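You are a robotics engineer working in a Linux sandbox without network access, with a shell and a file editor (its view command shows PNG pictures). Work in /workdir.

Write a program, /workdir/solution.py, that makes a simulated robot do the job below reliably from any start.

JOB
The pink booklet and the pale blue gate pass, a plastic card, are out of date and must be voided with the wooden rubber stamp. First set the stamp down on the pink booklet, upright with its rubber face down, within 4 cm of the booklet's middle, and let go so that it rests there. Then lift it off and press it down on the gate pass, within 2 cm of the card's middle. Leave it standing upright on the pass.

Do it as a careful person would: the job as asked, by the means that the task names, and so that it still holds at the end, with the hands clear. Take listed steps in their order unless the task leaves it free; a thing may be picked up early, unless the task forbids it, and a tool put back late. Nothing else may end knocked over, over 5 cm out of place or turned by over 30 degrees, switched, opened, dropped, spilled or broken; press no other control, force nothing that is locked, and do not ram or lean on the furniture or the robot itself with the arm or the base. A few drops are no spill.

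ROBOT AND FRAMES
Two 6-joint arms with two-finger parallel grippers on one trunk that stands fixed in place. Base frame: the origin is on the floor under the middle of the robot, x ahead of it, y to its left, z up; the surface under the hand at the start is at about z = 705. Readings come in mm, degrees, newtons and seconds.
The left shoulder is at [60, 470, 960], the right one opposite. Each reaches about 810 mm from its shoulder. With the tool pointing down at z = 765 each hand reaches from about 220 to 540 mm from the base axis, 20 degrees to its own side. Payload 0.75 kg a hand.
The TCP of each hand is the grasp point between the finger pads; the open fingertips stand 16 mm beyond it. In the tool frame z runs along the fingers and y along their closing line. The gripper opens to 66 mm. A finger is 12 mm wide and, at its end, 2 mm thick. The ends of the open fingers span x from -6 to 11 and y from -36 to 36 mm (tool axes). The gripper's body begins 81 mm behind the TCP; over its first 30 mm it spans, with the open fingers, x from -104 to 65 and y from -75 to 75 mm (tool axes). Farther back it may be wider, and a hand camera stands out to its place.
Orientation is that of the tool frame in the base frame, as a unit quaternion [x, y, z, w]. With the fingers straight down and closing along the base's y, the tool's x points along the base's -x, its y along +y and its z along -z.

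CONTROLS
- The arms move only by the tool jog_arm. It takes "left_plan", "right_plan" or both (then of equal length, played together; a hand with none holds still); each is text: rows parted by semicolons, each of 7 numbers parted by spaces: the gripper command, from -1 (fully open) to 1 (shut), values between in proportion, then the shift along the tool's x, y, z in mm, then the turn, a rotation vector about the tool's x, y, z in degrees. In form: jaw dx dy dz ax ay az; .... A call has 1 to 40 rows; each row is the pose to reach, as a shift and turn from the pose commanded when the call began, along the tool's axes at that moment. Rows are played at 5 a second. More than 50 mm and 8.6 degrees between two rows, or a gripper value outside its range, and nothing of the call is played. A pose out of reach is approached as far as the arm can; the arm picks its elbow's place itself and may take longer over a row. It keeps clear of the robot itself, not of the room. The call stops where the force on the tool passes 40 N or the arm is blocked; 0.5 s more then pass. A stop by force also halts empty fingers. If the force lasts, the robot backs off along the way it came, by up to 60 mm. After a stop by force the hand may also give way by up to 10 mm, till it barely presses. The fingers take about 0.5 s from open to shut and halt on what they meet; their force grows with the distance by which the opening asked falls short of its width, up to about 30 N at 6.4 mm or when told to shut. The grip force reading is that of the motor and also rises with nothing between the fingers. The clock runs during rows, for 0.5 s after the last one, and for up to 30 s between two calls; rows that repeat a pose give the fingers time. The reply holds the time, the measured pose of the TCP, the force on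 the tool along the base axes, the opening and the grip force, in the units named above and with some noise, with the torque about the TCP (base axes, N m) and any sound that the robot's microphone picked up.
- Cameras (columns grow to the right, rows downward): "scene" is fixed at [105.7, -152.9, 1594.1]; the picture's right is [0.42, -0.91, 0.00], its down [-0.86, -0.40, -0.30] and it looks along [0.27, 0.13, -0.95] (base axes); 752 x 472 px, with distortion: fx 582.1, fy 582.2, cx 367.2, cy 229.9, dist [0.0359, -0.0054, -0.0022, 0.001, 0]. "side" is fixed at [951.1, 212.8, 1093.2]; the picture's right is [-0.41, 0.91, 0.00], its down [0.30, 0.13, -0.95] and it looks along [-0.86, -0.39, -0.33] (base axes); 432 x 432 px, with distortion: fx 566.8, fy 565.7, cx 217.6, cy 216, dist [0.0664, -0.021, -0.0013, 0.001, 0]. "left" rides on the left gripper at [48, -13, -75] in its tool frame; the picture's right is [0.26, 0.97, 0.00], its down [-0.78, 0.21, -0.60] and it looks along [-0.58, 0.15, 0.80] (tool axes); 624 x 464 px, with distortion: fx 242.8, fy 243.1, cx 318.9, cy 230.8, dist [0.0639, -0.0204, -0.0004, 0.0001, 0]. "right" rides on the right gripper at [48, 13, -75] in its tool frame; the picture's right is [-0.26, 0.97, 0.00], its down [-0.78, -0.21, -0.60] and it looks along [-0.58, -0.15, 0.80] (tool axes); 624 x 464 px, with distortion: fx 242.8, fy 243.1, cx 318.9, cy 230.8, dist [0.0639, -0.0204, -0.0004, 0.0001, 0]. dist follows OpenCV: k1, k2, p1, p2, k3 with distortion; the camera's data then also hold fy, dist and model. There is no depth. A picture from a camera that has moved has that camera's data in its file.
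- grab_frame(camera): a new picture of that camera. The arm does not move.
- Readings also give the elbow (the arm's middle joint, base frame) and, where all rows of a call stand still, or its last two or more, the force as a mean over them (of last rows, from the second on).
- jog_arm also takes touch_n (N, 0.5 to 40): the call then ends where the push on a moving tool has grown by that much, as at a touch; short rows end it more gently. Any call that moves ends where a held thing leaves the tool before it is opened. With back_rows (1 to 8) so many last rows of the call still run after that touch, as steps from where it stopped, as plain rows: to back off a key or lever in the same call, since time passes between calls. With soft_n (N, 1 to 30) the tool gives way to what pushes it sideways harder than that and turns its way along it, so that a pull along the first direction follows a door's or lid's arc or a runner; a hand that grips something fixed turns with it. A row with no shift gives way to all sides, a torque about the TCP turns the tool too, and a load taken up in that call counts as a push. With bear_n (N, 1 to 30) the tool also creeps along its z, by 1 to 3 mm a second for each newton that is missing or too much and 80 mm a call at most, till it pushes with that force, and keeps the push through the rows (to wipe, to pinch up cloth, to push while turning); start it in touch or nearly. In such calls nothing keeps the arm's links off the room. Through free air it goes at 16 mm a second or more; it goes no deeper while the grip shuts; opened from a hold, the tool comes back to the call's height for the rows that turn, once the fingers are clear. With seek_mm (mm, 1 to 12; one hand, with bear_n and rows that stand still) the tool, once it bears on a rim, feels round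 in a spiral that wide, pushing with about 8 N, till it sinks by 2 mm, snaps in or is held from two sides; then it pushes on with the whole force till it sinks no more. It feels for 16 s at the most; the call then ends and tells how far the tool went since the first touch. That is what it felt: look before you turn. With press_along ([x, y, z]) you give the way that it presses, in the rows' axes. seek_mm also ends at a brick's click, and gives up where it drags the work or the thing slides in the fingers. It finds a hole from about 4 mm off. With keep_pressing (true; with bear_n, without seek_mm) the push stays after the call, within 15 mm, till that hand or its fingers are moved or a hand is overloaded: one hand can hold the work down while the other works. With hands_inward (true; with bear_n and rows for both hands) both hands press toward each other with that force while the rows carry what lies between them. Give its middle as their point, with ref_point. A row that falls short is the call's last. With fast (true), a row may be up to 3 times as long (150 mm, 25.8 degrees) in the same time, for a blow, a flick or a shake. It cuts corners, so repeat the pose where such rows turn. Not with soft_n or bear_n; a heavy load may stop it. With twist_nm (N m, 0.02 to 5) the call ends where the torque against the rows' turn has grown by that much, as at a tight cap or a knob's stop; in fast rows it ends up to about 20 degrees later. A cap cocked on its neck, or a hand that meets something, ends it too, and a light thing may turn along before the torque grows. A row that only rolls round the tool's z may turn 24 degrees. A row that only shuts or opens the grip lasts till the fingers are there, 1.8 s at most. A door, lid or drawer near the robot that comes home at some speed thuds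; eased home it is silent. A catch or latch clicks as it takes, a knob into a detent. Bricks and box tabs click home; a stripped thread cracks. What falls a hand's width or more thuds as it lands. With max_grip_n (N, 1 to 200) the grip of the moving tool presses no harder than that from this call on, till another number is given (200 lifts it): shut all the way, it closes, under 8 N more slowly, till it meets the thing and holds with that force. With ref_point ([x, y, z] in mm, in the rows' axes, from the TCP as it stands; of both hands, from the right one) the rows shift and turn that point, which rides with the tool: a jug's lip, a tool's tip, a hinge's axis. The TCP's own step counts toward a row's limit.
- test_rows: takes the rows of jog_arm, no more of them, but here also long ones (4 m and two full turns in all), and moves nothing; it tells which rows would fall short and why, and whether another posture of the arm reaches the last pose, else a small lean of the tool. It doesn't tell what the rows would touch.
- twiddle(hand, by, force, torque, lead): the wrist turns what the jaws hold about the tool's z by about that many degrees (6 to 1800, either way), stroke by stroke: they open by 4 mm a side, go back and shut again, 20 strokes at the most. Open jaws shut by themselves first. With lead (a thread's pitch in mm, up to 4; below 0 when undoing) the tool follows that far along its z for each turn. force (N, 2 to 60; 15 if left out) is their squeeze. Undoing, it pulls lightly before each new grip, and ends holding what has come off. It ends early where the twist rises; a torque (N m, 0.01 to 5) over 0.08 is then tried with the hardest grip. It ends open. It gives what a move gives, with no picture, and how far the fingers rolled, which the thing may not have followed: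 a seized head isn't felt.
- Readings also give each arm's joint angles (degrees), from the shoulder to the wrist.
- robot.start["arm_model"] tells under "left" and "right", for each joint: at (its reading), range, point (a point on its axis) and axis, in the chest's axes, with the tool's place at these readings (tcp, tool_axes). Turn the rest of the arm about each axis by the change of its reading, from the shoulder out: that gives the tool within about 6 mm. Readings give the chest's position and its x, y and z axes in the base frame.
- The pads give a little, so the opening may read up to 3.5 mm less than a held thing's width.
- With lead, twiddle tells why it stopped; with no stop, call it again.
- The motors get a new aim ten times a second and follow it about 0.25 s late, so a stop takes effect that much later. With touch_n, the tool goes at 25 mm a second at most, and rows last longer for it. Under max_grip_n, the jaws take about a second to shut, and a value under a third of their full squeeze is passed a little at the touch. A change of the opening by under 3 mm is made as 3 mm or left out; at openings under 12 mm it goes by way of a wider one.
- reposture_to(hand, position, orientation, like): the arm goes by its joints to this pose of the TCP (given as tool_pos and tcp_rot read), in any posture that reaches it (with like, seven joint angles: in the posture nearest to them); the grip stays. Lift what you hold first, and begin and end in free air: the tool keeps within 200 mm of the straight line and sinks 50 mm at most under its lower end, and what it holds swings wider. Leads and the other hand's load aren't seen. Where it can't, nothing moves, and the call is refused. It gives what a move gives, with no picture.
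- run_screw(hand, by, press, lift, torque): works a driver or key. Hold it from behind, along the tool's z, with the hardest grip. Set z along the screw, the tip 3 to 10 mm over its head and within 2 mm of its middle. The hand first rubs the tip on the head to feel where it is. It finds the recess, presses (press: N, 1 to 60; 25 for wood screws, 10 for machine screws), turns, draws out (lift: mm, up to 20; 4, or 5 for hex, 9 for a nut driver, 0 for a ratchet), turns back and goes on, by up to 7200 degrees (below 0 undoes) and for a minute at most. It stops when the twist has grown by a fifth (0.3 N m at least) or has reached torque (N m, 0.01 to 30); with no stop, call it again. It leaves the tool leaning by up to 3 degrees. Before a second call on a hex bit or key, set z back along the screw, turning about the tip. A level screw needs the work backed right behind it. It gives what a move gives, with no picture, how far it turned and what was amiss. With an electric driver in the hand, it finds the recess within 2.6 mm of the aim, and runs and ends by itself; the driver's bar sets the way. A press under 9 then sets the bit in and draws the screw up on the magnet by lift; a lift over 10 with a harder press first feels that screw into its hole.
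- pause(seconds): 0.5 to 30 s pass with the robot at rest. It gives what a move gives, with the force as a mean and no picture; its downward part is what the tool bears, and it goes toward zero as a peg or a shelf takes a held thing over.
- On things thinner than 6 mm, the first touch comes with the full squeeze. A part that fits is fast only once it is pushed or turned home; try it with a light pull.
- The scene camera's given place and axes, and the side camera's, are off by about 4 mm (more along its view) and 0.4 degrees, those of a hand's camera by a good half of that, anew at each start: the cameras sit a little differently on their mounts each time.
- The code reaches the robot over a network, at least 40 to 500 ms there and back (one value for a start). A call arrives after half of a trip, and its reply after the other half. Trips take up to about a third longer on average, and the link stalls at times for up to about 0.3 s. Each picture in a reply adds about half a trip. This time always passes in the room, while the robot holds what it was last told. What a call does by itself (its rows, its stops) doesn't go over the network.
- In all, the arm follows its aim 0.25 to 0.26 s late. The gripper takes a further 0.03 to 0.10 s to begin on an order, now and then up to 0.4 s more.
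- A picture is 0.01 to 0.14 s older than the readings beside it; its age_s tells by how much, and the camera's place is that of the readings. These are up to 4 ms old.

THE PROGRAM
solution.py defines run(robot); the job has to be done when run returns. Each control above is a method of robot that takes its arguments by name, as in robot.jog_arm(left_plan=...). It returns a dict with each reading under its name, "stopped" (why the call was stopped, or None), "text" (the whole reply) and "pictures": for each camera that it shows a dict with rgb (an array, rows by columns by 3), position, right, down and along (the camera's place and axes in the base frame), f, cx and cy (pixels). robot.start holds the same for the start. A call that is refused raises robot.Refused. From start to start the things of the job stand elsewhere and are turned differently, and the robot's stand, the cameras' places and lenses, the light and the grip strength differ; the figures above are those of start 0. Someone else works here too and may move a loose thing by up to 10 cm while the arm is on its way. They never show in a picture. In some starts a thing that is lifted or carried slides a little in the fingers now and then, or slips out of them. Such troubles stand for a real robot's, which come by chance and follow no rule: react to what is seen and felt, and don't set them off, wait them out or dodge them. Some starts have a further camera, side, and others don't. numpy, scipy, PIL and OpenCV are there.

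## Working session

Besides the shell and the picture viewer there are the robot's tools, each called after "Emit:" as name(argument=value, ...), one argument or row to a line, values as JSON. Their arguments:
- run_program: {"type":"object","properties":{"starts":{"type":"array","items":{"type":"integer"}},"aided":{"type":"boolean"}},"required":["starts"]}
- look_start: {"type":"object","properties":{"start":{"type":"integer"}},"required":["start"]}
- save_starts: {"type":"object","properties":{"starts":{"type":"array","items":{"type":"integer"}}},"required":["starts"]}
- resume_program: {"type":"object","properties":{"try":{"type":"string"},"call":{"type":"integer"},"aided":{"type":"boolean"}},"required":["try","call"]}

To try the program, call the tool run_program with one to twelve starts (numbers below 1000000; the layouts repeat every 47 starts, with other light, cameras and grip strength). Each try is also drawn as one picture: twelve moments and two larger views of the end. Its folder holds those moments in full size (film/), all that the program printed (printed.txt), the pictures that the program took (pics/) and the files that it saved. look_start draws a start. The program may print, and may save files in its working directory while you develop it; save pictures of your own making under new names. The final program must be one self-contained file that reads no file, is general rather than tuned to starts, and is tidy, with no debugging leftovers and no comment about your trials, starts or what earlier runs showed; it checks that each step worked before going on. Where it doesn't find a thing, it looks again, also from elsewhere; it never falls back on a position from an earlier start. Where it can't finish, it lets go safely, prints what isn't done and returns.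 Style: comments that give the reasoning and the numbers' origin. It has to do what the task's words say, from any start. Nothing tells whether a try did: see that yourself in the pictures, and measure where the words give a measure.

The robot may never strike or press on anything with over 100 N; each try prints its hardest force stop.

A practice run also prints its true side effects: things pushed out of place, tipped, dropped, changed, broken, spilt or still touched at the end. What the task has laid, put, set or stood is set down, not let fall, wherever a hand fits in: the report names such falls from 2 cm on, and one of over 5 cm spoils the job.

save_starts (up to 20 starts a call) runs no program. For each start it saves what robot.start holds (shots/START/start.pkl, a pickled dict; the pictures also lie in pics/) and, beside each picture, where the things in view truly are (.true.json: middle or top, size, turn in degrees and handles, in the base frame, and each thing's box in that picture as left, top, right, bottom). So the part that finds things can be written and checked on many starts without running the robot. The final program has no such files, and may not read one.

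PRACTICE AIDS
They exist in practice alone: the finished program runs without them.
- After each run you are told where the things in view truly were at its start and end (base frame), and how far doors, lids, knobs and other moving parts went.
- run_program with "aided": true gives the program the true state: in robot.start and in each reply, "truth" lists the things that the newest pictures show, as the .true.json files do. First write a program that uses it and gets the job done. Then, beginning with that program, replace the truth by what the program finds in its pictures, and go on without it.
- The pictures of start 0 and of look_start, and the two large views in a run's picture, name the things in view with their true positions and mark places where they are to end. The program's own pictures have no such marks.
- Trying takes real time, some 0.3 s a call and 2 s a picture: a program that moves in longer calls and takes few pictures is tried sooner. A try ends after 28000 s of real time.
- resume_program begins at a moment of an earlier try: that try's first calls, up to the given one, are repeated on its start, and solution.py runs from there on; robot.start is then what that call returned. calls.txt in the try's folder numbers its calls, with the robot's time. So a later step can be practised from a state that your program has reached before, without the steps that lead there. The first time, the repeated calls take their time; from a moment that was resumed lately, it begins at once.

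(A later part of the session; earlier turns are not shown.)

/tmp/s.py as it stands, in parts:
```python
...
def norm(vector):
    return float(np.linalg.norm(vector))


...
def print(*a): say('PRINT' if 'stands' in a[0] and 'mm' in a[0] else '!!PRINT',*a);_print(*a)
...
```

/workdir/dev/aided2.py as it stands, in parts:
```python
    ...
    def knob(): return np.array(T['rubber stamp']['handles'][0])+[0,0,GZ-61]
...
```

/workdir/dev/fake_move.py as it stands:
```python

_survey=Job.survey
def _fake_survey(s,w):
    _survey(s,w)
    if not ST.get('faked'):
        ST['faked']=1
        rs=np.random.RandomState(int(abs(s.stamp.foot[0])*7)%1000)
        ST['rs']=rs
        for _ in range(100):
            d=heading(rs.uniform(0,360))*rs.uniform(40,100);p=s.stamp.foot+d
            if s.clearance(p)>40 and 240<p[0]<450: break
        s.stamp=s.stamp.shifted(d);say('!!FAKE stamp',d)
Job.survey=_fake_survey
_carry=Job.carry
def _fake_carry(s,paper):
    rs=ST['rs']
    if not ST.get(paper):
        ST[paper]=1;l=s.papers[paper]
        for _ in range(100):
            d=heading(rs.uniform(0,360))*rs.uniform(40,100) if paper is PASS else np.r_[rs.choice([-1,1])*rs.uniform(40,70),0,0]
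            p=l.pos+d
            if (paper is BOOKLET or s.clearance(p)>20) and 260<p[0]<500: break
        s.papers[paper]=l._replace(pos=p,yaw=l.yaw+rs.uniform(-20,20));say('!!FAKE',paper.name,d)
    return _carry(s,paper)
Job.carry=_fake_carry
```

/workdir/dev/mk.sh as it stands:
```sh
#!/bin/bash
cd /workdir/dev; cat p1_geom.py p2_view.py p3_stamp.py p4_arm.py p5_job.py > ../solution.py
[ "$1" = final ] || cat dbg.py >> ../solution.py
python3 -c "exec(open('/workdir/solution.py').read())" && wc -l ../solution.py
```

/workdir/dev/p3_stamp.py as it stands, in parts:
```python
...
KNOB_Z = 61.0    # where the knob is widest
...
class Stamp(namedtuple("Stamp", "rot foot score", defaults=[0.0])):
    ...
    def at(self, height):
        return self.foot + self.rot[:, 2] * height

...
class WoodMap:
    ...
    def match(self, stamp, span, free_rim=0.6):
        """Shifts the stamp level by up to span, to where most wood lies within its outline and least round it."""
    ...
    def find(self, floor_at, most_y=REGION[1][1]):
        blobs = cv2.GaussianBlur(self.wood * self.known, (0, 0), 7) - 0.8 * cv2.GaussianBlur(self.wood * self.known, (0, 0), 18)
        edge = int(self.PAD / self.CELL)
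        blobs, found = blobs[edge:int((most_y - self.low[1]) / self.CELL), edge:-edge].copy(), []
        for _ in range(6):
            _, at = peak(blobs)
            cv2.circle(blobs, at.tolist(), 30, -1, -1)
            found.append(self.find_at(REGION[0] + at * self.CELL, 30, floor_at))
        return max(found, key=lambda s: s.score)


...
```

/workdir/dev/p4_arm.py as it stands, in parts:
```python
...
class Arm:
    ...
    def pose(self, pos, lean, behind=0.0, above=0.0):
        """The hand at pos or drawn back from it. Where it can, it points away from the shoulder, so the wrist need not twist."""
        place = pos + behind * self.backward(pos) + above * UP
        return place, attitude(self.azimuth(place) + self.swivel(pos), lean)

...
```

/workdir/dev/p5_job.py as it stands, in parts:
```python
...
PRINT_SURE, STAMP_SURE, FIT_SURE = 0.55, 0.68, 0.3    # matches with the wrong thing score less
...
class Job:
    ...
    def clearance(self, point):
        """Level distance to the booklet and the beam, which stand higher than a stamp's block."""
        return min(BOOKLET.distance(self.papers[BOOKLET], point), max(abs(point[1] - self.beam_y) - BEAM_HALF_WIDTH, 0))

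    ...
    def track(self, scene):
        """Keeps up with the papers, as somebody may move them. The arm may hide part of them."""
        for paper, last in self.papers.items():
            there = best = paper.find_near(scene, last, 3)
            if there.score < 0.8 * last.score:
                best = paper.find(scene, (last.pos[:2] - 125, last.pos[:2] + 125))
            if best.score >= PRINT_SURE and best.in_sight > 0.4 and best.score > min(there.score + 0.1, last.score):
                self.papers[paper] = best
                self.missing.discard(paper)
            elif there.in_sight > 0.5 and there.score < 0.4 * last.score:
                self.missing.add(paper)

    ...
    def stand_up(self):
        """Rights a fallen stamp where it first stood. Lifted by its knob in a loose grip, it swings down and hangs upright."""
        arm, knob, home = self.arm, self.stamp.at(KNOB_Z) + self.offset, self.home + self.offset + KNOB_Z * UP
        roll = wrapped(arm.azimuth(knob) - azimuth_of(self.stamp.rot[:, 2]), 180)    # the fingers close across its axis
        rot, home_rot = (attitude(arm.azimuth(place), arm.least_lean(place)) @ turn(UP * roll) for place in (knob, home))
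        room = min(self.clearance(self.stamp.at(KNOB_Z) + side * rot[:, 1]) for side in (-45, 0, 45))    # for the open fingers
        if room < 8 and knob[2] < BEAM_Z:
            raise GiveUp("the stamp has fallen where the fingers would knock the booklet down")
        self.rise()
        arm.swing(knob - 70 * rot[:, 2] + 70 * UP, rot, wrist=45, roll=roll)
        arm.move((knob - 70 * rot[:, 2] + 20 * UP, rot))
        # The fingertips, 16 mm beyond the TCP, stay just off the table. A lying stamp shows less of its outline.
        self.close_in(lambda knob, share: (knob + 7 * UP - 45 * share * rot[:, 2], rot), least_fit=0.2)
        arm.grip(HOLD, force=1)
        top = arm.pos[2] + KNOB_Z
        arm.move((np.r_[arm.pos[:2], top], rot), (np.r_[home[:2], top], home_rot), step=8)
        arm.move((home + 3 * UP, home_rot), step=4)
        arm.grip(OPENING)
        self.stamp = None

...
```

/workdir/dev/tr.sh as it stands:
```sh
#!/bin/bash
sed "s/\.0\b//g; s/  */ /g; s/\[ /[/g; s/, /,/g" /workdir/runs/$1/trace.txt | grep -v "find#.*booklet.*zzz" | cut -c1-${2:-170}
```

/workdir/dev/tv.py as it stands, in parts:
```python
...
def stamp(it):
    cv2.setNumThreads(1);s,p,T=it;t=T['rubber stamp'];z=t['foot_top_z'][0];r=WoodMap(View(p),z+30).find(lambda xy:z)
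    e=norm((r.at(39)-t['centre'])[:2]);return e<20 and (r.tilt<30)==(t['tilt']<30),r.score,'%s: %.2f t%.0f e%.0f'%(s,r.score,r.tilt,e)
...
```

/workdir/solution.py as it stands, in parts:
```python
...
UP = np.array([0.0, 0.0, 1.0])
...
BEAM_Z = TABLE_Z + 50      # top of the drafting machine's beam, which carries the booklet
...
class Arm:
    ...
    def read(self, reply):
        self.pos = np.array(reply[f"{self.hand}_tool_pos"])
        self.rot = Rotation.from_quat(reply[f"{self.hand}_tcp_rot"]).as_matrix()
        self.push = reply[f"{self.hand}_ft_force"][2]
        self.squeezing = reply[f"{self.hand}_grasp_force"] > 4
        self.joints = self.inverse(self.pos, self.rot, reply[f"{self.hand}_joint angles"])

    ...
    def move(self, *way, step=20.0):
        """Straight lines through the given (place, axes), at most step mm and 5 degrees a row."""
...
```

Emit:
run_program(
  starts=[130,131,132,133],
  aided=true,
)

```text
start 130: the program ran to its end; ended at 331 s after 239 calls; force stops 0; side effects: stamp was dropped, not set down; picture: runs/024_start130/film.png
truly, at the start (base frame, mm): rubber stamp middle [356.0, -230.0, 744.0], turned -90.0 degrees; pink booklet middle [388.0, 34.0, 756.0], turned -138.0 degrees; expired gate pass middle [404.0, -148.0, 706.0], turned 42.0 degrees; sketch book middle [418.0, 213.0, 883.0], turned -91.0 degrees; rural architecture book middle [424.0, 240.0, 860.0], turned -91.0 degrees; stove catalogue middle [428.0, 253.0, 858.0], turned -91.0 degrees; bin bag roll middle [282.0, 148.0, 738.0], turned -93.0 degrees; ironwork catalogue middle [431.0, 264.0, 855.0], turned -91.0 degrees; roof light catalogue middle [433.0, 276.0, 853.0], turned -91.0 degrees; stair catalogue middle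 [426.0, 288.0, 860.0], turned -91.0 degrees; magazine file middle [418.0, 253.0, 862.0], turned -91.0 degrees; filled bin bag middle [615.0, -215.0, 781.0]; drafting tape middle [530.0, -465.0, 714.0], turned -90.0 degrees; eraser middle [510.0, -535.0, 711.0], turned -20.0 degrees; bin bag roll tail middle [245.0, 252.0, 710.0], its own corners [[205.0, 317.0, 705.0], [199.0, 197.0, 710.0], [284.0, 192.0, 708.0], [290.0, 312.0, 705.0]], 96% lying open; drafting machine beam middle [588.0, 59.0, 740.0], slid to 0.0 (shut -420.0, open 20.0)
truly, at the end (base frame, mm): rubber stamp middle [410.0, -146.0, 745.0], turned -137.0 degrees; pink booklet middle [389.0, 35.0, 756.0], turned -138.0 degrees; expired gate pass middle [406.0, -150.0, 706.0], turned 44.0 degrees; drafting tape middle [530.0, -465.0, 714.0], turned -90.0 degrees; eraser middle [510.0, -535.0, 711.0], turned -20.0 degrees; clutch pencil middle [540.0, -620.0, 710.0], turned 2.0 degrees; filled bin bag middle [615.0, -215.0, 781.0]; clutch pencil middle [540.0, -650.0, 710.0], turned -3.0 degrees; stair catalogue middle [426.0, 288.0, 860.0], turned -91.0 degrees; roof light catalogue middle [433.0, 276.0, 853.0], turned -91.0 degrees; calculator clear key middle [490.0, -717.0, 722.0], slid to -0.0 (shut 0.0, open 3.0); ironwork catalogue middle [431.0, 264.0, 855.0], turned -91.0 degrees; stove catalogue middle [428.0, 253.0, 858.0], turned -91.0 degrees; calculator one key middle [516.0, -719.0, 722.0], slid to -0.0 (shut 0.0, open 3.0); sketch book middle [418.0, 213.0, 883.0], turned -91.0 degrees; rural architecture book middle [424.0, 240.0, 860.0], turned -91.0 degrees
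truly, parts that move: drafting machine beam slides from -420 (shut) to 20 (open) mm: 0 at the start, -0.1 to 0 on the way, -0.1 at the end; folded drafting arm protractor head turns from -45 (shut) to 45 (open) degrees: -0 at the start, -0 to -0 on the way, -0 at the end; calculator clear key slides from 0 (shut) to 3 (open) mm: -0 at the start, -0 to -0 on the way, -0 at the end; calculator one key slides from 0 (shut) to 3 (open) mm: -0 at the start, -0 to -0 on the way, -0 at the end; drawing lamp upper arm turns from -5 (shut) to 35 (open) degrees: -0 at the start, -0 to -0 on the way, -0 at the end; calculator four key slides from 0 (shut) to 3 (open) mm: -0 at the start, -0 to -0 on the way, -0 at the end
Trying again: the stamp is not in the fingers.
Trying again: the right arm was stopped: stopped in row 6 (right hand): the held thing left the tool; the commanded pose is now the measured one.
The stamp stands 18 mm from the middle of the booklet.
The stamp stands 6 mm from the middle of the gate pass.

start 131: the program ran to its end; ended at 52 s after 35 calls; force stops 0; side effects: stamp tipped; stamp was dropped, not set down; stamp was not pressed home; picture: runs/024_start131/film.png
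truly, at the start (base frame, mm): rubber stamp middle [386.0, -84.0, 744.0], turned -90.0 degrees; pink booklet middle [488.0, 84.0, 756.0], turned -138.0 degrees; expired gate pass middle [479.0, -64.0, 706.0], turned -6.0 degrees; sketch book middle [518.0, 262.0, 883.0], turned -91.0 degrees; bin bag roll middle [382.0, 198.0, 738.0], turned -93.0 degrees; rural architecture book middle [524.0, 290.0, 860.0], turned -91.0 degrees; stove catalogue middle [528.0, 303.0, 858.0], turned -91.0 degrees; ironwork catalogue middle [531.0, 314.0, 855.0], turned -91.0 degrees; roof light catalogue middle [533.0, 326.0, 853.0], turned -91.0 degrees; stair catalogue middle [526.0, 338.0, 860.0], turned -91.0 degrees; magazine file middle [518.0, 303.0, 862.0], turned -91.0 degrees; casement catalogue middle [531.0, 346.0, 858.0], turned -91.0 degrees; bin bag roll tail middle [345.0, 302.0, 710.0], its own corners [[306.0, 367.0, 705.0], [299.0, 247.0, 710.0], [384.0, 242.0, 708.0], [390.0, 362.0, 705.0]], 96% lying open; filled bin bag middle [715.0, -165.0, 781.0]; drafting machine beam middle [688.0, 108.0, 740.0], slid to 0.0 (shut -420.0, open 20.0); drafting tape middle [630.0, -415.0, 714.0], turned -90.0 degrees
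truly, at the end (base frame, mm): rubber stamp middle [372.0, 46.0, 721.0], turned 73.0 degrees; pink booklet middle [499.0, 96.0, 756.0], turned -139.0 degrees; expired gate pass middle [479.0, -64.0, 706.0], turned -6.0 degrees; eraser middle [610.0, -485.0, 711.0], turned -20.0 degrees; drafting tape middle [630.0, -415.0, 714.0], turned -90.0 degrees; clutch pencil middle [640.0, -570.0, 710.0], turned 2.0 degrees; clutch pencil middle [640.0, -600.0, 710.0], turned -3.0 degrees; calculator clear key middle [590.0, -667.0, 722.0], slid to -0.0 (shut 0.0, open 3.0); stair catalogue middle [526.0, 338.0, 860.0], turned -91.0 degrees; casement catalogue middle [531.0, 346.0, 858.0], turned -91.0 degrees; calculator one key middle [616.0, -669.0, 722.0], slid to -0.0 (shut 0.0, open 3.0); sketch book middle [518.0, 262.0, 883.0], turned -91.0 degrees; roof light catalogue middle [533.0, 326.0, 853.0], turned -91.0 degrees; calculator zero key middle [588.0, -693.0, 722.0], slid to -0.0 (shut 0.0, open 3.0); ironwork catalogue middle [531.0, 314.0, 855.0], turned -91.0 degrees; stove catalogue middle [528.0, 303.0, 858.0], turned -91.0 degrees
truly, parts that move: drafting machine beam slides from -420 (shut) to 20 (open) mm: 0 at the start, 0 to 0 on the way, -0 at the end; calculator clear key slides from 0 (shut) to 3 (open) mm: -0 at the start, -0 to -0 on the way, -0 at the end; calculator zero key slides from 0 (shut) to 3 (open) mm: -0 at the start, -0 to -0 on the way, -0 at the end; drawing lamp upper arm turns from -5 (shut) to 35 (open) degrees: -0 at the start, -0 to -0 on the way, -0 at the end; calculator one key slides from 0 (shut) to 3 (open) mm: -0 at the start, -0 to -0 on the way, -0 at the end
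Trying again: the stamp is not in the fingers.
Not stamped: the booklet and the gate pass, as the stamp has fallen where the fingers would knock the booklet down.

start 132: the program ran to its end; ended at 197 s after 131 calls; force stops 0; side effects: stamp tipped; stamp was dropped, not set down; stamp was not pressed home; picture: runs/024_start132/film.png
truly, at the start (base frame, mm): rubber stamp middle [279.0, -181.0, 744.0], turned -90.0 degrees; pink booklet middle [388.0, 84.0, 756.0], turned -138.0 degrees; expired gate pass middle [399.0, -131.0, 706.0], turned 21.0 degrees; sketch book middle [418.0, 263.0, 883.0], turned -91.0 degrees; garden catalogue middle [425.0, 276.0, 868.0], turned -91.0 degrees; rural architecture book middle [424.0, 290.0, 860.0], turned -91.0 degrees; drafting tape middle [530.0, -415.0, 714.0], turned -90.0 degrees; stove catalogue middle [428.0, 303.0, 858.0], turned -91.0 degrees; ironwork catalogue middle [431.0, 314.0, 855.0], turned -91.0 degrees; filled bin bag middle [615.0, -165.0, 781.0]; eraser middle [510.0, -485.0, 711.0], turned -20.0 degrees; roof light catalogue middle [433.0, 326.0, 853.0], turned -91.0 degrees; stair catalogue middle [426.0, 338.0, 860.0], turned -91.0 degrees; magazine file middle [418.0, 303.0, 862.0], turned -91.0 degrees; bin bag roll middle [282.0, 198.0, 738.0], turned -93.0 degrees; clutch pencil middle [540.0, -570.0, 710.0], turned 2.0 degrees
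truly, at the end (base frame, mm): rubber stamp middle [255.0, -90.0, 721.0], turned -89.0 degrees; pink booklet middle [388.0, 84.0, 756.0], turned -138.0 degrees; expired gate pass middle [399.0, -131.0, 706.0], turned 21.0 degrees; stair catalogue middle [426.0, 338.0, 860.0], turned -91.0 degrees; casement catalogue middle [431.0, 346.0, 858.0], turned -91.0 degrees; roof light catalogue middle [433.0, 326.0, 853.0], turned -91.0 degrees; sketch book middle [418.0, 263.0, 883.0], turned -91.0 degrees; ironwork catalogue middle [431.0, 314.0, 855.0], turned -91.0 degrees; stove catalogue middle [428.0, 303.0, 858.0], turned -91.0 degrees; rural architecture book middle [424.0, 290.0, 860.0], turned -91.0 degrees; garden catalogue middle [425.0, 276.0, 868.0], turned -91.0 degrees; bin bag roll middle [282.0, 198.0, 738.0], turned -93.0 degrees; magazine file middle [418.0, 303.0, 862.0], turned -91.0 degrees; filled bin bag middle [615.0, -165.0, 781.0]; bin bag roll tail middle [245.0, 302.0, 710.0], its own corners [[205.0, 367.0, 705.0], [199.0, 247.0, 710.0], [284.0, 242.0, 708.0], [290.0, 362.0, 705.0]], 96% lying open; drafting machine beam middle [588.0, 109.0, 740.0], slid to 0.0 (shut -420.0, open 20.0)
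truly, parts that move: calculator clear key slides from 0 (shut) to 3 (open) mm: -0 at the start, -0 to -0 on the way, -0 at the end; calculator one key slides from 0 (shut) to 3 (open) mm: -0 at the start, -0 to -0 on the way, -0 at the end; calculator four key slides from 0 (shut) to 3 (open) mm: -0 at the start, -0 to -0 on the way, -0 at the end; calculator zero key slides from 0 (shut) to 3 (open) mm: -0 at the start, -0 to -0 on the way, -0 at the end; calculator two key slides from 0 (shut) to 3 (open) mm: -0 at the start, -0 to -0 on the way, -0 at the end; drafting machine beam slides from -420 (shut) to 20 (open) mm: 0 at the start, 0 to 0 on the way, 0 at the end; calculator seven key slides from 0 (shut) to 3 (open) mm: -0 at the start, -0 to -0 on the way, -0 at the end
Trying again: the stamp is not in the fingers.
Trying again: the right arm fell short.
Trying again: the right arm fell short.
Trying again: the right arm fell short.
Trying again: the right arm fell short.
Trying again: the right arm fell short.
Trying again: the right arm fell short.
Trying again: the right arm fell short.
Trying again: the right arm fell short.
Trying again: the right arm fell short.
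Not stamped: the booklet and the gate pass, as the stamp could not be set on the booklet.

start 133: the program ran to its end; ended at 47 s after 35 calls; force stops 0; side effects: stamp tipped; stamp was dropped, not set down; stamp was not pressed home; picture: runs/024_start133/film.png
truly, at the start (base frame, mm): rubber stamp middle [387.0, -49.0, 744.0], turned -90.0 degrees; pink booklet middle [438.0, 134.0, 756.0], turned -138.0 degrees; expired gate pass middle [370.0, -157.0, 706.0], turned 80.0 degrees; sketch book middle [468.0, 312.0, 883.0], turned -91.0 degrees; bin bag roll middle [332.0, 248.0, 738.0], turned -93.0 degrees; rural architecture book middle [474.0, 340.0, 860.0], turned -91.0 degrees; stove catalogue middle [478.0, 353.0, 858.0], turned -91.0 degrees; ironwork catalogue middle [481.0, 364.0, 855.0], turned -91.0 degrees; roof light catalogue middle [483.0, 376.0, 853.0], turned -91.0 degrees; magazine file middle [468.0, 353.0, 862.0], turned -91.0 degrees; stair catalogue middle [476.0, 388.0, 860.0], turned -91.0 degrees; bin bag roll tail middle [295.0, 352.0, 710.0], its own corners [[256.0, 417.0, 705.0], [249.0, 297.0, 710.0], [334.0, 292.0, 708.0], [340.0, 412.0, 705.0]], 96% lying open; drafting machine beam middle [638.0, 158.0, 740.0], slid to 0.0 (shut -420.0, open 20.0); filled bin bag middle [665.0, -115.0, 781.0]
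truly, at the end (base frame, mm): rubber stamp middle [426.0, 47.0, 727.0], turned 16.0 degrees; pink booklet middle [454.0, 154.0, 756.0], turned -131.0 degrees; expired gate pass middle [370.0, -157.0, 706.0], turned 80.0 degrees; eraser middle [560.0, -435.0, 711.0], turned -20.0 degrees; drafting tape middle [580.0, -365.0, 714.0], turned -90.0 degrees; clutch pencil middle [590.0, -520.0, 710.0], turned 2.0 degrees; clutch pencil middle [590.0, -550.0, 710.0], turned -3.0 degrees; calculator clear key middle [540.0, -617.0, 722.0], slid to -0.0 (shut 0.0, open 3.0); calculator one key middle [566.0, -619.0, 722.0], slid to -0.0 (shut 0.0, open 3.0); calculator zero key middle [538.0, -643.0, 722.0], slid to -0.0 (shut 0.0, open 3.0); calculator four key middle [592.0, -621.0, 722.0], slid to -0.0 (shut 0.0, open 3.0); calculator two key middle [564.0, -645.0, 722.0], slid to -0.0 (shut 0.0, open 3.0); calculator equals key middle [536.0, -669.0, 722.0], slid to -0.0 (shut 0.0, open 3.0); calculator five key middle [590.0, -647.0, 722.0], slid to -0.0 (shut 0.0, open 3.0); calculator seven key middle [618.0, -623.0, 722.0], slid to -0.0 (shut 0.0, open 3.0); calculator three key middle [562.0, -671.0, 722.0], slid to -0.0 (shut 0.0, open 3.0)
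truly, parts that move: drafting machine beam slides from -420 (shut) to 20 (open) mm: 0 at the start, 0 to 0 on the way, -0 at the end; drawing lamp upper arm turns from -5 (shut) to 35 (open) degrees: -0 at the start, -0 to -0 on the way, -0 at the end; calculator clear key slides from 0 (shut) to 3 (open) mm: -0 at the start, -0 to -0 on the way, -0 at the end; calculator one key slides from 0 (shut) to 3 (open) mm: -0 at the start, -0 to -0 on the way, -0 at the end; calculator zero key slides from 0 (shut) to 3 (open) mm: -0 at the start, -0 to -0 on the way, -0 at the end; calculator four key slides from 0 (shut) to 3 (open) mm: -0 at the start, -0 to -0 on the way, -0 at the end; calculator two key slides from 0 (shut) to 3 (open) mm: -0 at the start, -0 to -0 on the way, -0 at the end; calculator equals key slides from 0 (shut) to 3 (open) mm: -0 at the start, -0 to -0 on the way, -0 at the end
Trying again: the stamp is not in the fingers.
Not stamped: the booklet and the gate pass, as the stamp has fallen where the fingers would knock the booklet down.
```

```bash
cd /workdir; dev/tr.sh 024_start132 260 | awk '/FAKE/{f=1} f' | sed -n '9,24p'; echo; dev/tr.sh 024_start130 150| awk '/FAKE/{f=1} f' | grep -E "findS|STAND|PICK|PRINT|close" | awk '/PICK/{exit} {print}' | cut -c1-120 | head -40
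```

```text
 rep t53 [438 -435 909] F [14 2 -5] g 54.00 0 j [0 -15 0] 
 findS#13 0.79 tilt 107 [248 -84 727] err [-7 6 6]
STAND_UP offset [12 -2 -6]
 rep t57 [237 -93 849] F [-6 -15 0] g 54.00 0 j [0 57 60] 
 jog t58 [237 -92 798] F [2 3 6] g 54.00 0 j [0 50 60] 
 close#14 0.42 tilt 105 d [-4 -5 -7] err [1 -2 -14] inhand [2 1 91] T [255,-90,721] 89
 jog t60 [233 -95 766] F [3 5 6] g 54.00 0 j [0 45 60] !! right hand out of reach,approached as far as the arm can: row 3 (row 3: the arm would meet the robot's body; short by 4 mm and 0 degrees)
 close#15 0.34 tilt 105 d [3 0 -1] err [4 -2 -15] inhand [-5 3 60] T [255,-90,721] 89
 jog t62 [233 -95 765] F [2 2 6] g 54.00 0 j [0 45 60] !! right hand out of reach,approached as far as the arm can: row 1 (row 1: the arm would meet the robot's body; short by 8 mm and 0 degrees)
!!PRINT Trying again: the right arm fell short.
SURVEY offset [12 -2 -6]
 jog t63 [232 -96 765] F [1 2 5] g 54.00 0 j [0 45 60] 
 jog t65 [231 -100 896] F [0 -2 -9] g 54.00 0 j [0 66 60] 
 rep t68 [437 -436 909] F [15 2 -6] g 54.00 0 j [-1 -15 1] 
 findS#16 0.79 tilt 107 [248 -84 727] err [-7 6 6]
STAND_UP offset [12 -2 -6]

 close#12 0.07 tilt 6 d [-21 -5 2] err [-110 132 109] inhand [4 16 -18] T [414,-158,721] 90
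!!PRINT Trying again: the stamp is not in the fingers.
 findS#13 0.78 tilt 90 [412 -159 721] err [-2 -1 0]
STAND_UP offset [11 -6 -11]
 close#14 0.58 tilt 91 d [-12 -1 12] err [-3 -9 1] inhand [6 -1 69] T [414,-158,721] 90
 close#15 0.57 tilt 91 d [1 0 -2] err [-1 -8 -1] inhand [-1 3 51] T [414,-158,721] 90
 close#16 0.54 tilt 91 d [2 1 1] err [1 -7 0] inhand [-1 0 8] T [414,-158,721] 90
 findS#17 0.70 tilt 107 [358 -237 727] err [-4 -6 6]
STAND_UP offset [3 -5 0]
 close#18 0.38 tilt 107 d [-4 -3 -7] err [-3 -10 -7] inhand [-2 0 91] T [363,-231,721] 89
 close#19 0.34 tilt 106 d [1 2 4] err [-2 -8 -4] inhand [-3 7 43] T [363,-231,721] 89
 close#20 0.26 tilt 106 d [4 0 0] err [2 -8 -3] inhand [-3 3 4] T [363,-231,721] 89
 findS#21 0.78 tilt 90 [366 -242 721] err [-1 -2 0]
STAND_UP offset [4 -6 -3]
 close#22 0.57 tilt 90 d [-8 0 2] err [-4 -7 0] inhand [4 -1 81] T [367,-240,721] 89
 close#23 0.57 tilt 91 d [2 1 0] err [-2 -6 -1] inhand [-2 6 46] T [367,-240,721] 89
 close#24 0.50 tilt 91 d [2 1 0] err [0 -5 0] inhand [-2 3 4] T [367,-240,721] 89
 findS#25 0.80 tilt 90 [360 -234 721] err [-1 -1 0]
STAND_UP offset [0 -5 0]
 close#26 0.57 tilt 90 d [-4 -2 0] err [-4 -8 0] inhand [-1 1 84] T [361,-233,721] 89
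 close#27 0.57 tilt 91 d [2 1 -1] err [-2 -7 -1] inhand [-1 1 51] T [361,-233,721] 89
 close#28 0.49 tilt 91 d [3 2 1] err [0 -5 0] inhand [-1 2 6] T [361,-233,721] 89
 findS#29 0.79 tilt 90 [362 -240 721] err [-2 -2 0]
STAND_UP offset [0 -5 0]
 close#30 0.57 tilt 91 d [-4 -2 -1] err [-5 -8 0] inhand [0 1 84] T [363,-238,721] 89
 close#31 0.58 tilt 91 d [2 1 0] err [-3 -7 -1] inhand [-3 5 47] T [363,-238,721] 89
 close#32 0.50 tilt 91 d [2 1 0] err [-1 -6 0] inhand [-1 4 5] T [363,-238,721] 89
 findS#33 0.77 tilt 90 [362 -238 721] err [-2 -2 0]
STAND_UP offset [1 -4 0]
 close#34 0.58 tilt 91 d [-3 0 0] err [-5 -8 0] inhand [0 2 84] T [363,-236,721] 89
 close#35 0.57 tilt 92 d [2 1 -1] err [-3 -7 -1] inhand [-2 3 50] T [363,-236,721] 89
 close#36 0.48 tilt 91 d [2 1 1] err [0 -6 0] inhand [-2 0 7] T [363,-236,721] 89
 findS#37 0.78 tilt 90 [369 -242 721] err [-1 -2 0]
STAND_UP offset [2 -3 0]
 close#38 0.55 tilt 91 d [-6 -5 0] err [-5 -8 0] inhand [1 -3 83] T [370,-240,721] 89
 close#39 0.57 tilt 92 d [2 1 -1] err [-3 -7 -1] inhand [-3 3 47] T [370,-240,721] 89
 close#40 0.47 tilt 91 d [3 1 1] err [-1 -6 0] inhand [-4 4 4] T [370,-240,721] 89
!!PRINT Trying again: the right arm was stopped: stopped in row 6 (right hand): the held thing left the tool; the comman
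 findS#41 0.85 tilt 0 [333 -224 744] err [0 -4 0]
```

```bash
cd /workdir; dev/tr.sh 024_start130 150| grep -A5 -E "close#(16|24|40) " | cut -c1-130; dev/tr.sh 021_start116 150| awk '/STAND_UP/{f=1} /SURVEY/{if(f)exit} f' | tail -6; dev/tr.sh 021_start119 150| awk '/STAND_UP/{f=1} /SURVEY/{if(f)exit} f' | tail -6
```

```text
 close#16 0.54 tilt 91 d [2 1 1] err [1 -7 0] inhand [-1 0 8] T [414,-158,721] 90
 jog t62 [429 -179 728] F [-8 -5 18] g 30.70 4 j [0 47 78] 
 jog t67 [361 -240 778] F [12 10 -7] g 31.10 3 j [1 43 77] 
 jog t69 [367 -240 758] F [-1 0 6] g 31.10 3 j [0 39 77] 
 jog t70 [368 -240 758] F [3 2 4] g 54.00 0 j [0 38 77] 
SURVEY offset [3 -5 0]
--
 close#24 0.50 tilt 91 d [2 1 0] err [0 -5 0] inhand [-2 3 4] T [367,-240,721] 89
 jog t112 [383 -260 729] F [-5 -2 -9] g 54.40 0 j [0 34 73] 
 jog t116 [385 -260 731] F [4 3 -2] g 30.70 4 j [0 34 73] 
 jog t120 [360 -240 791] F [11 7 -7] g 30.70 3 j [0 43 72] 
 jog t122 [361 -238 767] F [2 1 6] g 31.10 3 j [0 39 73] 
 jog t123 [360 -239 765] F [-3 -2 3] g 54.00 0 j [0 39 73] 
--
 close#40 0.47 tilt 91 d [3 1 1] err [-1 -6 0] inhand [-4 4 4] T [370,-240,721] 89
 jog t221 [387 -257 726] F [-7 -3 -6] g 54.40 0 j [0 36 58] 
 jog t223 [388 -257 727] F [0 0 -1] g 31.10 2 j [0 36 58] 
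 jog t227 [357 -238 785] F [13 9 -6] g 31.10 2 j [0 42 58] 
 jog t229 [356 -236 766] F [-3 -2 0] g 28.10 2 j [0 40 58] stopped in row 6 (right hand): the held thing left the tool; the comman
!!PRINT Trying again: the right arm was stopped: stopped in row 6 (right hand): the held thing left the tool; the commanded pose i
 jog t45 [344 -70 724] F [-11 -14 7] g 54.30 0 j [0 49 74] 
 close#11 0.40 tilt 104 d [0 1 4] err [0 -6 -3] inhand [0 0 6] T [365,-69,721] 89
 jog t48 [346 -67 723] F [-7 -8 4] g 30.10 2 j [0 48 74] 
 jog t51 [349 -68 781] F [0 0 0] g 22.30 0 j [0 57 75] stopped in row 11 (right hand): the held thing left the tool; the commanded pose is now the mea
!!PRINT Trying again: the right arm was stopped: stopped in row 11 (right hand): the held thing left the tool; the commanded pose is now the measured 
 jog t52 [348 -68 781] F [2 2 0] g 54.30 0 j [0 57 75] 
```

```bash
cd /workdir/dev; python3 - <<'E'
def rep(a,b):
    global s
    assert s.count(a)==1,a
    s=s.replace(a,b)
s=open('p5_job.py').read()
rep('''        arm.move((home + 3 * UP, home_rot), step=4)
''','''        # Hanging, it is pushed onto its face as the fingers slide down; if it has not swung, it is near enough to let go.
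        arm.move((home - 19 * UP, home_rot), step=4)
''')
open('p5_job.py','w').write(s)
E
./mk.sh final; awk 'length>125{print FILENAME": "FNR": "length}' p[1-5]_*.py; python3 -m pyflakes ../solution.py 2>&1 | head; cat p5_job.py | sed -n '1,30p'
```

```text
972 ../solution.py
p3_stamp.py: 100: 128
p4_arm.py: 76: 129
p5_job.py: 217: 127
p5_job.py: 221: 127
python3.13: No module named pyflakes
# ---------------------------------------------------------------- the job

CARRY = 22.0         # the rubber's height over what it passes: clear of it, yet no great fall
LOOK_DOWN = 50.0     # this far over the knob, no part of the hand can meet a standing stamp
LEEWAY = 55.0        # the stamp's block reaches 35 mm from its axis; the rest is for errors of place
MOST_LEAN = 74.0     # beyond this the hand's body comes too near the table
PRINT_SURE, STAMP_SURE, FIT_SURE = 0.55, 0.68, 0.3    # matches with the wrong thing score less


class GiveUp(Exception):
    """The job cannot go on."""


class Job:
    """Places in the room are those that the scene camera gives; plus self.offset they are those that the arm reads."""

    def __init__(self, robot):
        self.robot, self.arm = robot, Arm(robot, "right")
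        self.papers, self.beam_y = {}, None
        self.missing = set()     # papers that are gone from where they were last seen
        self.stamp = None        # where it was last seen standing free, in the room
        self.home = None         # where it was first seen
        self.held = None         # its pose in the tool's frame while it is held
        self.plumb = None        # its axis in the tool's frame when it stood there
        self.lean = 60.0
        self.offset = np.zeros(3)

    def look(self, camera):
        return View(self.robot.grab_frame(camera=camera)["pictures"][camera])
```

```bash
cd /workdir; python3 - <<'E'
import glob,re,numpy as np
F=[];Tt=[]
for f in sorted(glob.glob('runs/0*/trace.txt')):
    if int(f[5:8])<15: continue
    for l in open(f):
        m=re.search(r'find#(\d+) (\w) (\S+) v(\S+) err \[(.*?)\]',l)
        if m:
            e=np.array(m[5].split(),float)
            (F if np.linalg.norm(e[:2])>25 else Tt).append((float(m[3]),float(m[4]),m[2],f[5:-10],m[1]))
F.sort(reverse=True)
print(len(F),[x for x in F if x[1]>=0.35][:10]);print([x for x in F if x[1]<0.35][:5])
print(sorted(x for x in Tt if x[4]=='0')[:8])
S=[]
for f in sorted(glob.glob('runs/0*/trace.txt')):
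    if int(f[5:8])<12: continue
    for l in open(f):
        m=re.search(r'findS#(\d+) (\S+) tilt 0 .*err \[(.*?)\]',l)
        if m and np.linalg.norm(np.array(m[3].split(),float))<25: S.append((float(m[2]),f[5:-10]))
print(sorted(S)[:6])
E
```

```text
212 [(0.53, 0.6, 'g', '018_start119', '11'), (0.53, 0.4, 'g', '023_start151', '42'), (0.51, 0.6, 'g', '018_start119', '9'), (0.5, 0.4, 'g', '016_start108', '35'), (0.49, 0.6, 'g', '016_start113', '54'), (0.49, 0.6, 'g', '016_start113', '53'), (0.49, 0.6, 'g', '016_start113', '46'), (0.49, 0.4, 'g', '016_start110', '40'), (0.48, 0.6, 'g', '016_start113', '50'), (0.48, 0.5, 'g', '016_start113', '58')]
[(0.55, 0.3, 'g', '022_start126', '13'), (0.54, 0.3, 'g', '015_start74', '13'), (0.54, 0.3, 'g', '015_start108', '44'), (0.54, 0.3, 'g', '015_start108', '42'), (0.54, 0.3, 'g', '015_start108', '15')]
[(0.53, 1.0, 'b', '015_start107', '0'), (0.62, 1.0, 'b', '023_start151', '0'), (0.63, 1.0, 'g', '016_start112', '0'), (0.65, 1.0, 'b', '022_start123', '0'), (0.65, 1.0, 'g', '022_start123', '0'), (0.66, 1.0, 'g', '015_start74', '0'), (0.67, 1.0, 'b', '023_start129', '0'), (0.68, 1.0, 'b', '024_start131', '0')]
[(0.76, '024_start130'), (0.77, '015_start108'), (0.77, '015_start108'), (0.78, '016_start113'), (0.79, '022_start123'), (0.79, '022_start123')]
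```

```bash
cd /workdir/dev; python3 - <<'E'
def rep(a,b):
    global s
    assert s.count(a)==1,a
    s=s.replace(a,b)
s=open('p5_job.py').read()
rep('''            if best.score >= PRINT_SURE and best.in_sight > 0.4 and best.score > min(there.score + 0.1, last.score):
                self.papers[paper] = best
''','''            # The arm's edges and shadow can match as well as a half hidden paper, so a new place needs a clear match.
            if best.score >= max(0.8 * last.score, PRINT_SURE + 0.05) and best.in_sight > 0.4:
                self.papers[paper] = best._replace(score=max(best.score, last.score))
''')
rep('''        """Rights a fallen stamp where it first stood. Lifted by its knob in a loose grip, it swings down and hangs upright."""''',
'''        """Rights a fallen stamp where it first stood. Lifted by its knob in a loose grip, it swings down upright."""''')
rep('''        room = min(self.clearance(self.stamp.at(KNOB_Z) + side * rot[:, 1]) for side in (-45, 0, 45))    # for the open fingers
        if room < 8 and knob[2] < BEAM_Z:''','''        fingers = [self.stamp.at(KNOB_Z) + side * rot[:, 1] for side in (-45, 0, 45)]    # their span at the booklet's level
        if knob[2] < BEAM_Z and min(map(self.clearance, fingers)) < 8:''')
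open('p5_job.py','w').write(s)
s=open('p4_arm.py').read()
rep('''        """The hand at pos or drawn back from it. Where it can, it points away from the shoulder, so the wrist need not twist."""''',
'''        """The hand at pos or drawn back from it. If it can, it points away from the shoulder: the wrist need not twist."""''')
open('p4_arm.py','w').write(s)
s=open('p3_stamp.py').read()
rep('''        blobs = cv2.GaussianBlur(self.wood * self.known, (0, 0), 7) - 0.8 * cv2.GaussianBlur(self.wood * self.known, (0, 0), 18)
''','''        """The best match among the six likeliest patches of wood."""
        wood = self.wood * self.known
        blobs = cv2.GaussianBlur(wood, (0, 0), 7) - 0.8 * cv2.GaussianBlur(wood, (0, 0), 18)
''')
open('p3_stamp.py','w').write(s)
E
./mk.sh; cat fake_move.py >> ../solution.py
```

```text
1040 ../solution.py
```

Emit:
run_program(
  starts=[134,135,136,137],
  aided=true,
)

```text
start 134: the program ran to its end; ended at 109 s after 98 calls; force stops 0; side effects: none; picture: runs/025_start134/film.png
truly, at the start (base frame, mm): rubber stamp middle [261.0, 39.0, 744.0], turned -90.0 degrees; pink booklet middle [438.0, 134.0, 756.0], turned -138.0 degrees; expired gate pass middle [429.0, -174.0, 706.0], turned -155.0 degrees; sketch book middle [468.0, 312.0, 883.0], turned -91.0 degrees; garden catalogue middle [475.0, 326.0, 868.0], turned -91.0 degrees; rural architecture book middle [474.0, 340.0, 860.0], turned -91.0 degrees; stove catalogue middle [478.0, 353.0, 858.0], turned -91.0 degrees; bin bag roll middle [332.0, 248.0, 738.0], turned -93.0 degrees; ironwork catalogue middle [481.0, 364.0, 855.0], turned -91.0 degrees; roof light catalogue middle [483.0, 376.0, 853.0], turned -91.0 degrees; magazine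 file middle [468.0, 353.0, 862.0], turned -91.0 degrees; stair catalogue middle [476.0, 388.0, 860.0], turned -91.0 degrees; casement catalogue middle [481.0, 396.0, 858.0], turned -91.0 degrees; bin bag roll tail middle [295.0, 352.0, 710.0], its own corners [[256.0, 417.0, 705.0], [249.0, 297.0, 710.0], [334.0, 292.0, 708.0], [340.0, 412.0, 705.0]], 96% lying open; drafting machine beam middle [638.0, 158.0, 740.0], slid to 0.0 (shut -420.0, open 20.0); filled bin bag middle [665.0, -115.0, 781.0]
truly, at the end (base frame, mm): rubber stamp middle [424.0, -171.0, 745.0], turned -152.0 degrees; pink booklet middle [439.0, 135.0, 756.0], turned -138.0 degrees; expired gate pass middle [429.0, -174.0, 706.0], turned -155.0 degrees; eraser middle [560.0, -435.0, 711.0], turned -20.0 degrees; drafting tape middle [580.0, -365.0, 714.0], turned -90.0 degrees; clutch pencil middle [590.0, -520.0, 710.0], turned 2.0 degrees; clutch pencil middle [590.0, -550.0, 710.0], turned -3.0 degrees; calculator clear key middle [540.0, -617.0, 722.0], slid to -0.0 (shut 0.0, open 3.0); calculator one key middle [566.0, -619.0, 722.0], slid to -0.0 (shut 0.0, open 3.0); calculator zero key middle [538.0, -643.0, 722.0], slid to -0.0 (shut 0.0, open 3.0); calculator four key middle [592.0, -621.0, 722.0], slid to -0.0 (shut 0.0, open 3.0); calculator two key middle [564.0, -645.0, 722.0], slid to -0.0 (shut 0.0, open 3.0); calculator equals key middle [536.0, -669.0, 722.0], slid to -0.0 (shut 0.0, open 3.0); calculator five key middle [590.0, -647.0, 722.0], slid to -0.0 (shut 0.0, open 3.0); calculator seven key middle [618.0, -623.0, 722.0], slid to -0.0 (shut 0.0, open 3.0); stair catalogue middle [476.0, 388.0, 860.0], turned -91.0 degrees
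truly, parts that move: drafting machine beam slides from -420 (shut) to 20 (open) mm: 0 at the start, -0.1 to 0 on the way, -0 at the end; calculator four key slides from 0 (shut) to 3 (open) mm: -0 at the start, -0 to -0 on the way, -0 at the end; calculator seven key slides from 0 (shut) to 3 (open) mm: -0 at the start, -0 to -0 on the way, -0 at the end; calculator clear key slides from 0 (shut) to 3 (open) mm: -0 at the start, -0 to -0 on the way, -0 at the end; calculator one key slides from 0 (shut) to 3 (open) mm: -0 at the start, -0 to -0 on the way, -0 at the end; calculator zero key slides from 0 (shut) to 3 (open) mm: -0 at the start, -0 to -0 on the way, -0 at the end; calculator two key slides from 0 (shut) to 3 (open) mm: -0 at the start, -0 to -0 on the way, -0 at the end; calculator equals key slides from 0 (shut) to 3 (open) mm: -0 at the start, -0 to -0 on the way, -0 at the end
Trying again: the stamp has been moved.
The stamp stands 18 mm from the middle of the booklet.
The stamp stands 6 mm from the middle of the gate pass.

start 135: the program ran to its end; ended at 133 s after 109 calls; force stops 0; side effects: none; picture: runs/025_start135/film.png
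truly, at the start (base frame, mm): rubber stamp middle [284.0, -85.0, 744.0], turned -90.0 degrees; pink booklet middle [438.0, 84.0, 756.0], turned -138.0 degrees; expired gate pass middle [346.0, -204.0, 706.0], turned -11.0 degrees; sketch book middle [468.0, 262.0, 883.0], turned -91.0 degrees; rural architecture book middle [474.0, 290.0, 860.0], turned -91.0 degrees; stove catalogue middle [478.0, 303.0, 858.0], turned -91.0 degrees; bin bag roll middle [332.0, 198.0, 738.0], turned -93.0 degrees; ironwork catalogue middle [481.0, 314.0, 855.0], turned -91.0 degrees; roof light catalogue middle [483.0, 326.0, 853.0], turned -91.0 degrees; stair catalogue middle [476.0, 338.0, 860.0], turned -91.0 degrees; magazine file middle [468.0, 303.0, 862.0], turned -91.0 degrees; casement catalogue middle [481.0, 346.0, 858.0], turned -91.0 degrees; bin bag roll tail middle [295.0, 302.0, 710.0], its own corners [[256.0, 367.0, 705.0], [249.0, 247.0, 710.0], [334.0, 242.0, 708.0], [340.0, 362.0, 705.0]], 96% lying open; filled bin bag middle [665.0, -165.0, 781.0]; drafting machine beam middle [638.0, 108.0, 740.0], slid to 0.0 (shut -420.0, open 20.0); drafting tape middle [580.0, -415.0, 714.0], turned -90.0 degrees
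truly, at the end (base frame, mm): rubber stamp middle [343.0, -206.0, 745.0], turned -112.0 degrees; pink booklet middle [439.0, 85.0, 756.0], turned -138.0 degrees; expired gate pass middle [346.0, -204.0, 706.0], turned -11.0 degrees; eraser middle [560.0, -485.0, 711.0], turned -20.0 degrees; drafting tape middle [580.0, -415.0, 714.0], turned -90.0 degrees; clutch pencil middle [590.0, -570.0, 710.0], turned 2.0 degrees; clutch pencil middle [590.0, -600.0, 710.0], turned -3.0 degrees; calculator clear key middle [540.0, -667.0, 722.0], slid to -0.0 (shut 0.0, open 3.0); stair catalogue middle [476.0, 338.0, 860.0], turned -91.0 degrees; calculator one key middle [566.0, -669.0, 722.0], slid to -0.0 (shut 0.0, open 3.0); casement catalogue middle [481.0, 346.0, 858.0], turned -91.0 degrees; sketch book middle [468.0, 262.0, 883.0], turned -91.0 degrees; calculator four key middle [592.0, -671.0, 722.0], slid to -0.0 (shut 0.0, open 3.0); roof light catalogue middle [483.0, 326.0, 853.0], turned -91.0 degrees; ironwork catalogue middle [481.0, 314.0, 855.0], turned -91.0 degrees; stove catalogue middle [478.0, 303.0, 858.0], turned -91.0 degrees
truly, parts that move: drafting machine beam slides from -420 (shut) to 20 (open) mm: 0 at the start, -0.1 to 0 on the way, -0.1 at the end; folded drafting arm protractor head turns from -45 (shut) to 45 (open) degrees: -0 at the start, -0 to -0 on the way, -0 at the end; calculator clear key slides from 0 (shut) to 3 (open) mm: -0 at the start, -0 to -0 on the way, -0 at the end; calculator one key slides from 0 (shut) to 3 (open) mm: -0 at the start, -0 to -0 on the way, -0 at the end; calculator zero key slides from 0 (shut) to 3 (open) mm: -0 at the start, -0 to -0 on the way, -0 at the end; calculator four key slides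 from 0 (shut) to 3 (open) mm: -0 at the start, -0 to -0 on the way, -0 at the end; calculator two key slides from 0 (shut) to 3 (open) mm: -0 at the start, -0 to -0 on the way, -0 at the end; drawing lamp upper arm turns from -5 (shut) to 35 (open) degrees: -0 at the start, -0 to -0 on the way, -0 at the end
Trying again: the stamp has been moved.
The stamp stands 17 mm from the middle of the booklet.
Trying again: the gate pass is no longer where it was.
The stamp stands 4 mm from the middle of the gate pass.

start 136: the program ran to its end; ended at 144 s after 98 calls; force stops 0; side effects: none; picture: runs/025_start136/film.png
truly, at the start (base frame, mm): rubber stamp middle [378.0, -183.0, 744.0], turned -90.0 degrees; pink booklet middle [488.0, 34.0, 756.0], turned -138.0 degrees; expired gate pass middle [388.0, -83.0, 706.0], turned 101.0 degrees; sketch book middle [518.0, 212.0, 883.0], turned -91.0 degrees; bin bag roll middle [382.0, 148.0, 738.0], turned -93.0 degrees; rural architecture book middle [524.0, 240.0, 860.0], turned -91.0 degrees; ironwork catalogue middle [531.0, 264.0, 855.0], turned -91.0 degrees; roof light catalogue middle [533.0, 276.0, 853.0], turned -91.0 degrees; stair catalogue middle [526.0, 288.0, 860.0], turned -91.0 degrees; magazine file middle [518.0, 253.0, 862.0], turned -91.0 degrees; casement catalogue middle [531.0, 296.0, 858.0], turned -91.0 degrees; bin bag roll tail middle [345.0, 252.0, 710.0], its own corners [[305.0, 317.0, 705.0], [299.0, 197.0, 710.0], [384.0, 192.0, 708.0], [390.0, 312.0, 705.0]], 96% lying open; drafting tape middle [630.0, -465.0, 714.0], turned -90.0 degrees; filled bin bag middle [715.0, -215.0, 781.0]; eraser middle [610.0, -535.0, 711.0], turned -20.0 degrees; drafting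 machine beam middle [688.0, 58.0, 740.0], slid to 0.0 (shut -420.0, open 20.0)
truly, at the end (base frame, mm): rubber stamp middle [388.0, -82.0, 745.0], turned -92.0 degrees; pink booklet middle [488.0, 35.0, 756.0], turned -138.0 degrees; expired gate pass middle [388.0, -83.0, 706.0], turned 101.0 degrees; drafting tape middle [630.0, -465.0, 714.0], turned -90.0 degrees; eraser middle [610.0, -535.0, 711.0], turned -20.0 degrees; clutch pencil middle [640.0, -620.0, 710.0], turned 2.0 degrees; clutch pencil middle [640.0, -650.0, 710.0], turned -3.0 degrees; calculator clear key middle [590.0, -717.0, 722.0], slid to -0.0 (shut 0.0, open 3.0); stair catalogue middle [526.0, 288.0, 860.0], turned -91.0 degrees; casement catalogue middle [531.0, 296.0, 858.0], turned -91.0 degrees; calculator one key middle [616.0, -719.0, 722.0], slid to -0.0 (shut 0.0, open 3.0); roof light catalogue middle [533.0, 276.0, 853.0], turned -91.0 degrees; calculator zero key middle [588.0, -743.0, 722.0], slid to -0.0 (shut 0.0, open 3.0); filled bin bag middle [715.0, -215.0, 781.0]; ironwork catalogue middle [531.0, 264.0, 855.0], turned -91.0 degrees; sketch book middle [518.0, 212.0, 883.0], turned -91.0 degrees
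truly, parts that move: drafting machine beam slides from -420 (shut) to 20 (open) mm: 0 at the start, -0.1 to 0 on the way, -0.1 at the end; folded drafting arm protractor head turns from -45 (shut) to 45 (open) degrees: -0 at the start, -0 to -0 on the way, -0 at the end; calculator clear key slides from 0 (shut) to 3 (open) mm: -0 at the start, -0 to -0 on the way, -0 at the end; calculator zero key slides from 0 (shut) to 3 (open) mm: -0 at the start, -0 to -0 on the way, -0 at the end; drawing lamp upper arm turns from -5 (shut) to 35 (open) degrees: -0 at the start, -0 to -0 on the way, -0 at the end; calculator one key slides from 0 (shut) to 3 (open) mm: -0 at the start, -0 to -0 on the way, -0 at the end
Trying again: the stamp has been moved.
The stamp stands 21 mm from the middle of the booklet.
The stamp stands 1 mm from the middle of the gate pass.

start 137: the program ran to its end; ended at 130 s after 101 calls; force stops 0; side effects: none; picture: runs/025_start137/film.png
truly, at the start (base frame, mm): rubber stamp middle [441.0, -124.0, 744.0], turned -90.0 degrees; pink booklet middle [388.0, 34.0, 756.0], turned -138.0 degrees; expired gate pass middle [327.0, -237.0, 706.0], turned -97.0 degrees; sketch book middle [418.0, 213.0, 883.0], turned -91.0 degrees; rural architecture book middle [424.0, 240.0, 860.0], turned -91.0 degrees; stove catalogue middle [428.0, 253.0, 858.0], turned -91.0 degrees; ironwork catalogue middle [431.0, 264.0, 855.0], turned -91.0 degrees; roof light catalogue middle [433.0, 276.0, 853.0], turned -91.0 degrees; bin bag roll middle [282.0, 148.0, 738.0], turned -93.0 degrees; stair catalogue middle [426.0, 288.0, 860.0], turned -91.0 degrees; magazine file middle [418.0, 253.0, 862.0], turned -91.0 degrees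; casement catalogue middle [431.0, 296.0, 858.0], turned -91.0 degrees; drafting tape middle [530.0, -465.0, 714.0], turned -90.0 degrees; filled bin bag middle [615.0, -215.0, 781.0]; eraser middle [510.0, -535.0, 711.0], turned -20.0 degrees; drafting machine beam middle [588.0, 59.0, 740.0], slid to 0.0 (shut -420.0, open 20.0)
truly, at the end (base frame, mm): rubber stamp middle [325.0, -236.0, 745.0], turned -59.0 degrees; pink booklet middle [388.0, 34.0, 756.0], turned -138.0 degrees; expired gate pass middle [327.0, -237.0, 706.0], turned -97.0 degrees; drafting tape middle [530.0, -465.0, 714.0], turned -90.0 degrees; eraser middle [510.0, -535.0, 711.0], turned -20.0 degrees; clutch pencil middle [540.0, -620.0, 710.0], turned 2.0 degrees; clutch pencil middle [540.0, -650.0, 710.0], turned -3.0 degrees; filled bin bag middle [615.0, -215.0, 781.0]; casement catalogue middle [431.0, 296.0, 858.0], turned -91.0 degrees; stair catalogue middle [426.0, 288.0, 860.0], turned -91.0 degrees; calculator clear key middle [490.0, -717.0, 722.0], slid to -0.0 (shut 0.0, open 3.0); calculator one key middle [516.0, -719.0, 722.0], slid to -0.0 (shut 0.0, open 3.0); roof light catalogue middle [433.0, 276.0, 853.0], turned -91.0 degrees; ironwork catalogue middle [431.0, 264.0, 855.0], turned -91.0 degrees; calculator four key middle [542.0, -721.0, 722.0], slid to -0.0 (shut 0.0, open 3.0); stove catalogue middle [428.0, 253.0, 858.0], turned -91.0 degrees
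truly, parts that move: drafting machine beam slides from -420 (shut) to 20 (open) mm: 0 at the start, 0 to 0.1 on the way, 0.1 at the end; folded drafting arm protractor head turns from -45 (shut) to 45 (open) degrees: -0 at the start, -0 to -0 on the way, -0 at the end; calculator clear key slides from 0 (shut) to 3 (open) mm: -0 at the start, -0 to -0 on the way, -0 at the end; calculator one key slides from 0 (shut) to 3 (open) mm: -0 at the start, -0 to -0 on the way, -0 at the end; calculator four key slides from 0 (shut) to 3 (open) mm: -0 at the start, -0 to -0 on the way, -0 at the end; calculator zero key slides from 0 (shut) to 3 (open) mm: -0 at the start, -0 to -0 on the way, -0 at the end; drawing lamp upper arm turns from -5 (shut) to 35 (open) degrees: -0 at the start, -0 to -0 on the way, -0 at the end
Trying again: the stamp has been moved.
The stamp stands 21 mm from the middle of the booklet.
The stamp stands 2 mm from the middle of the gate pass.
```

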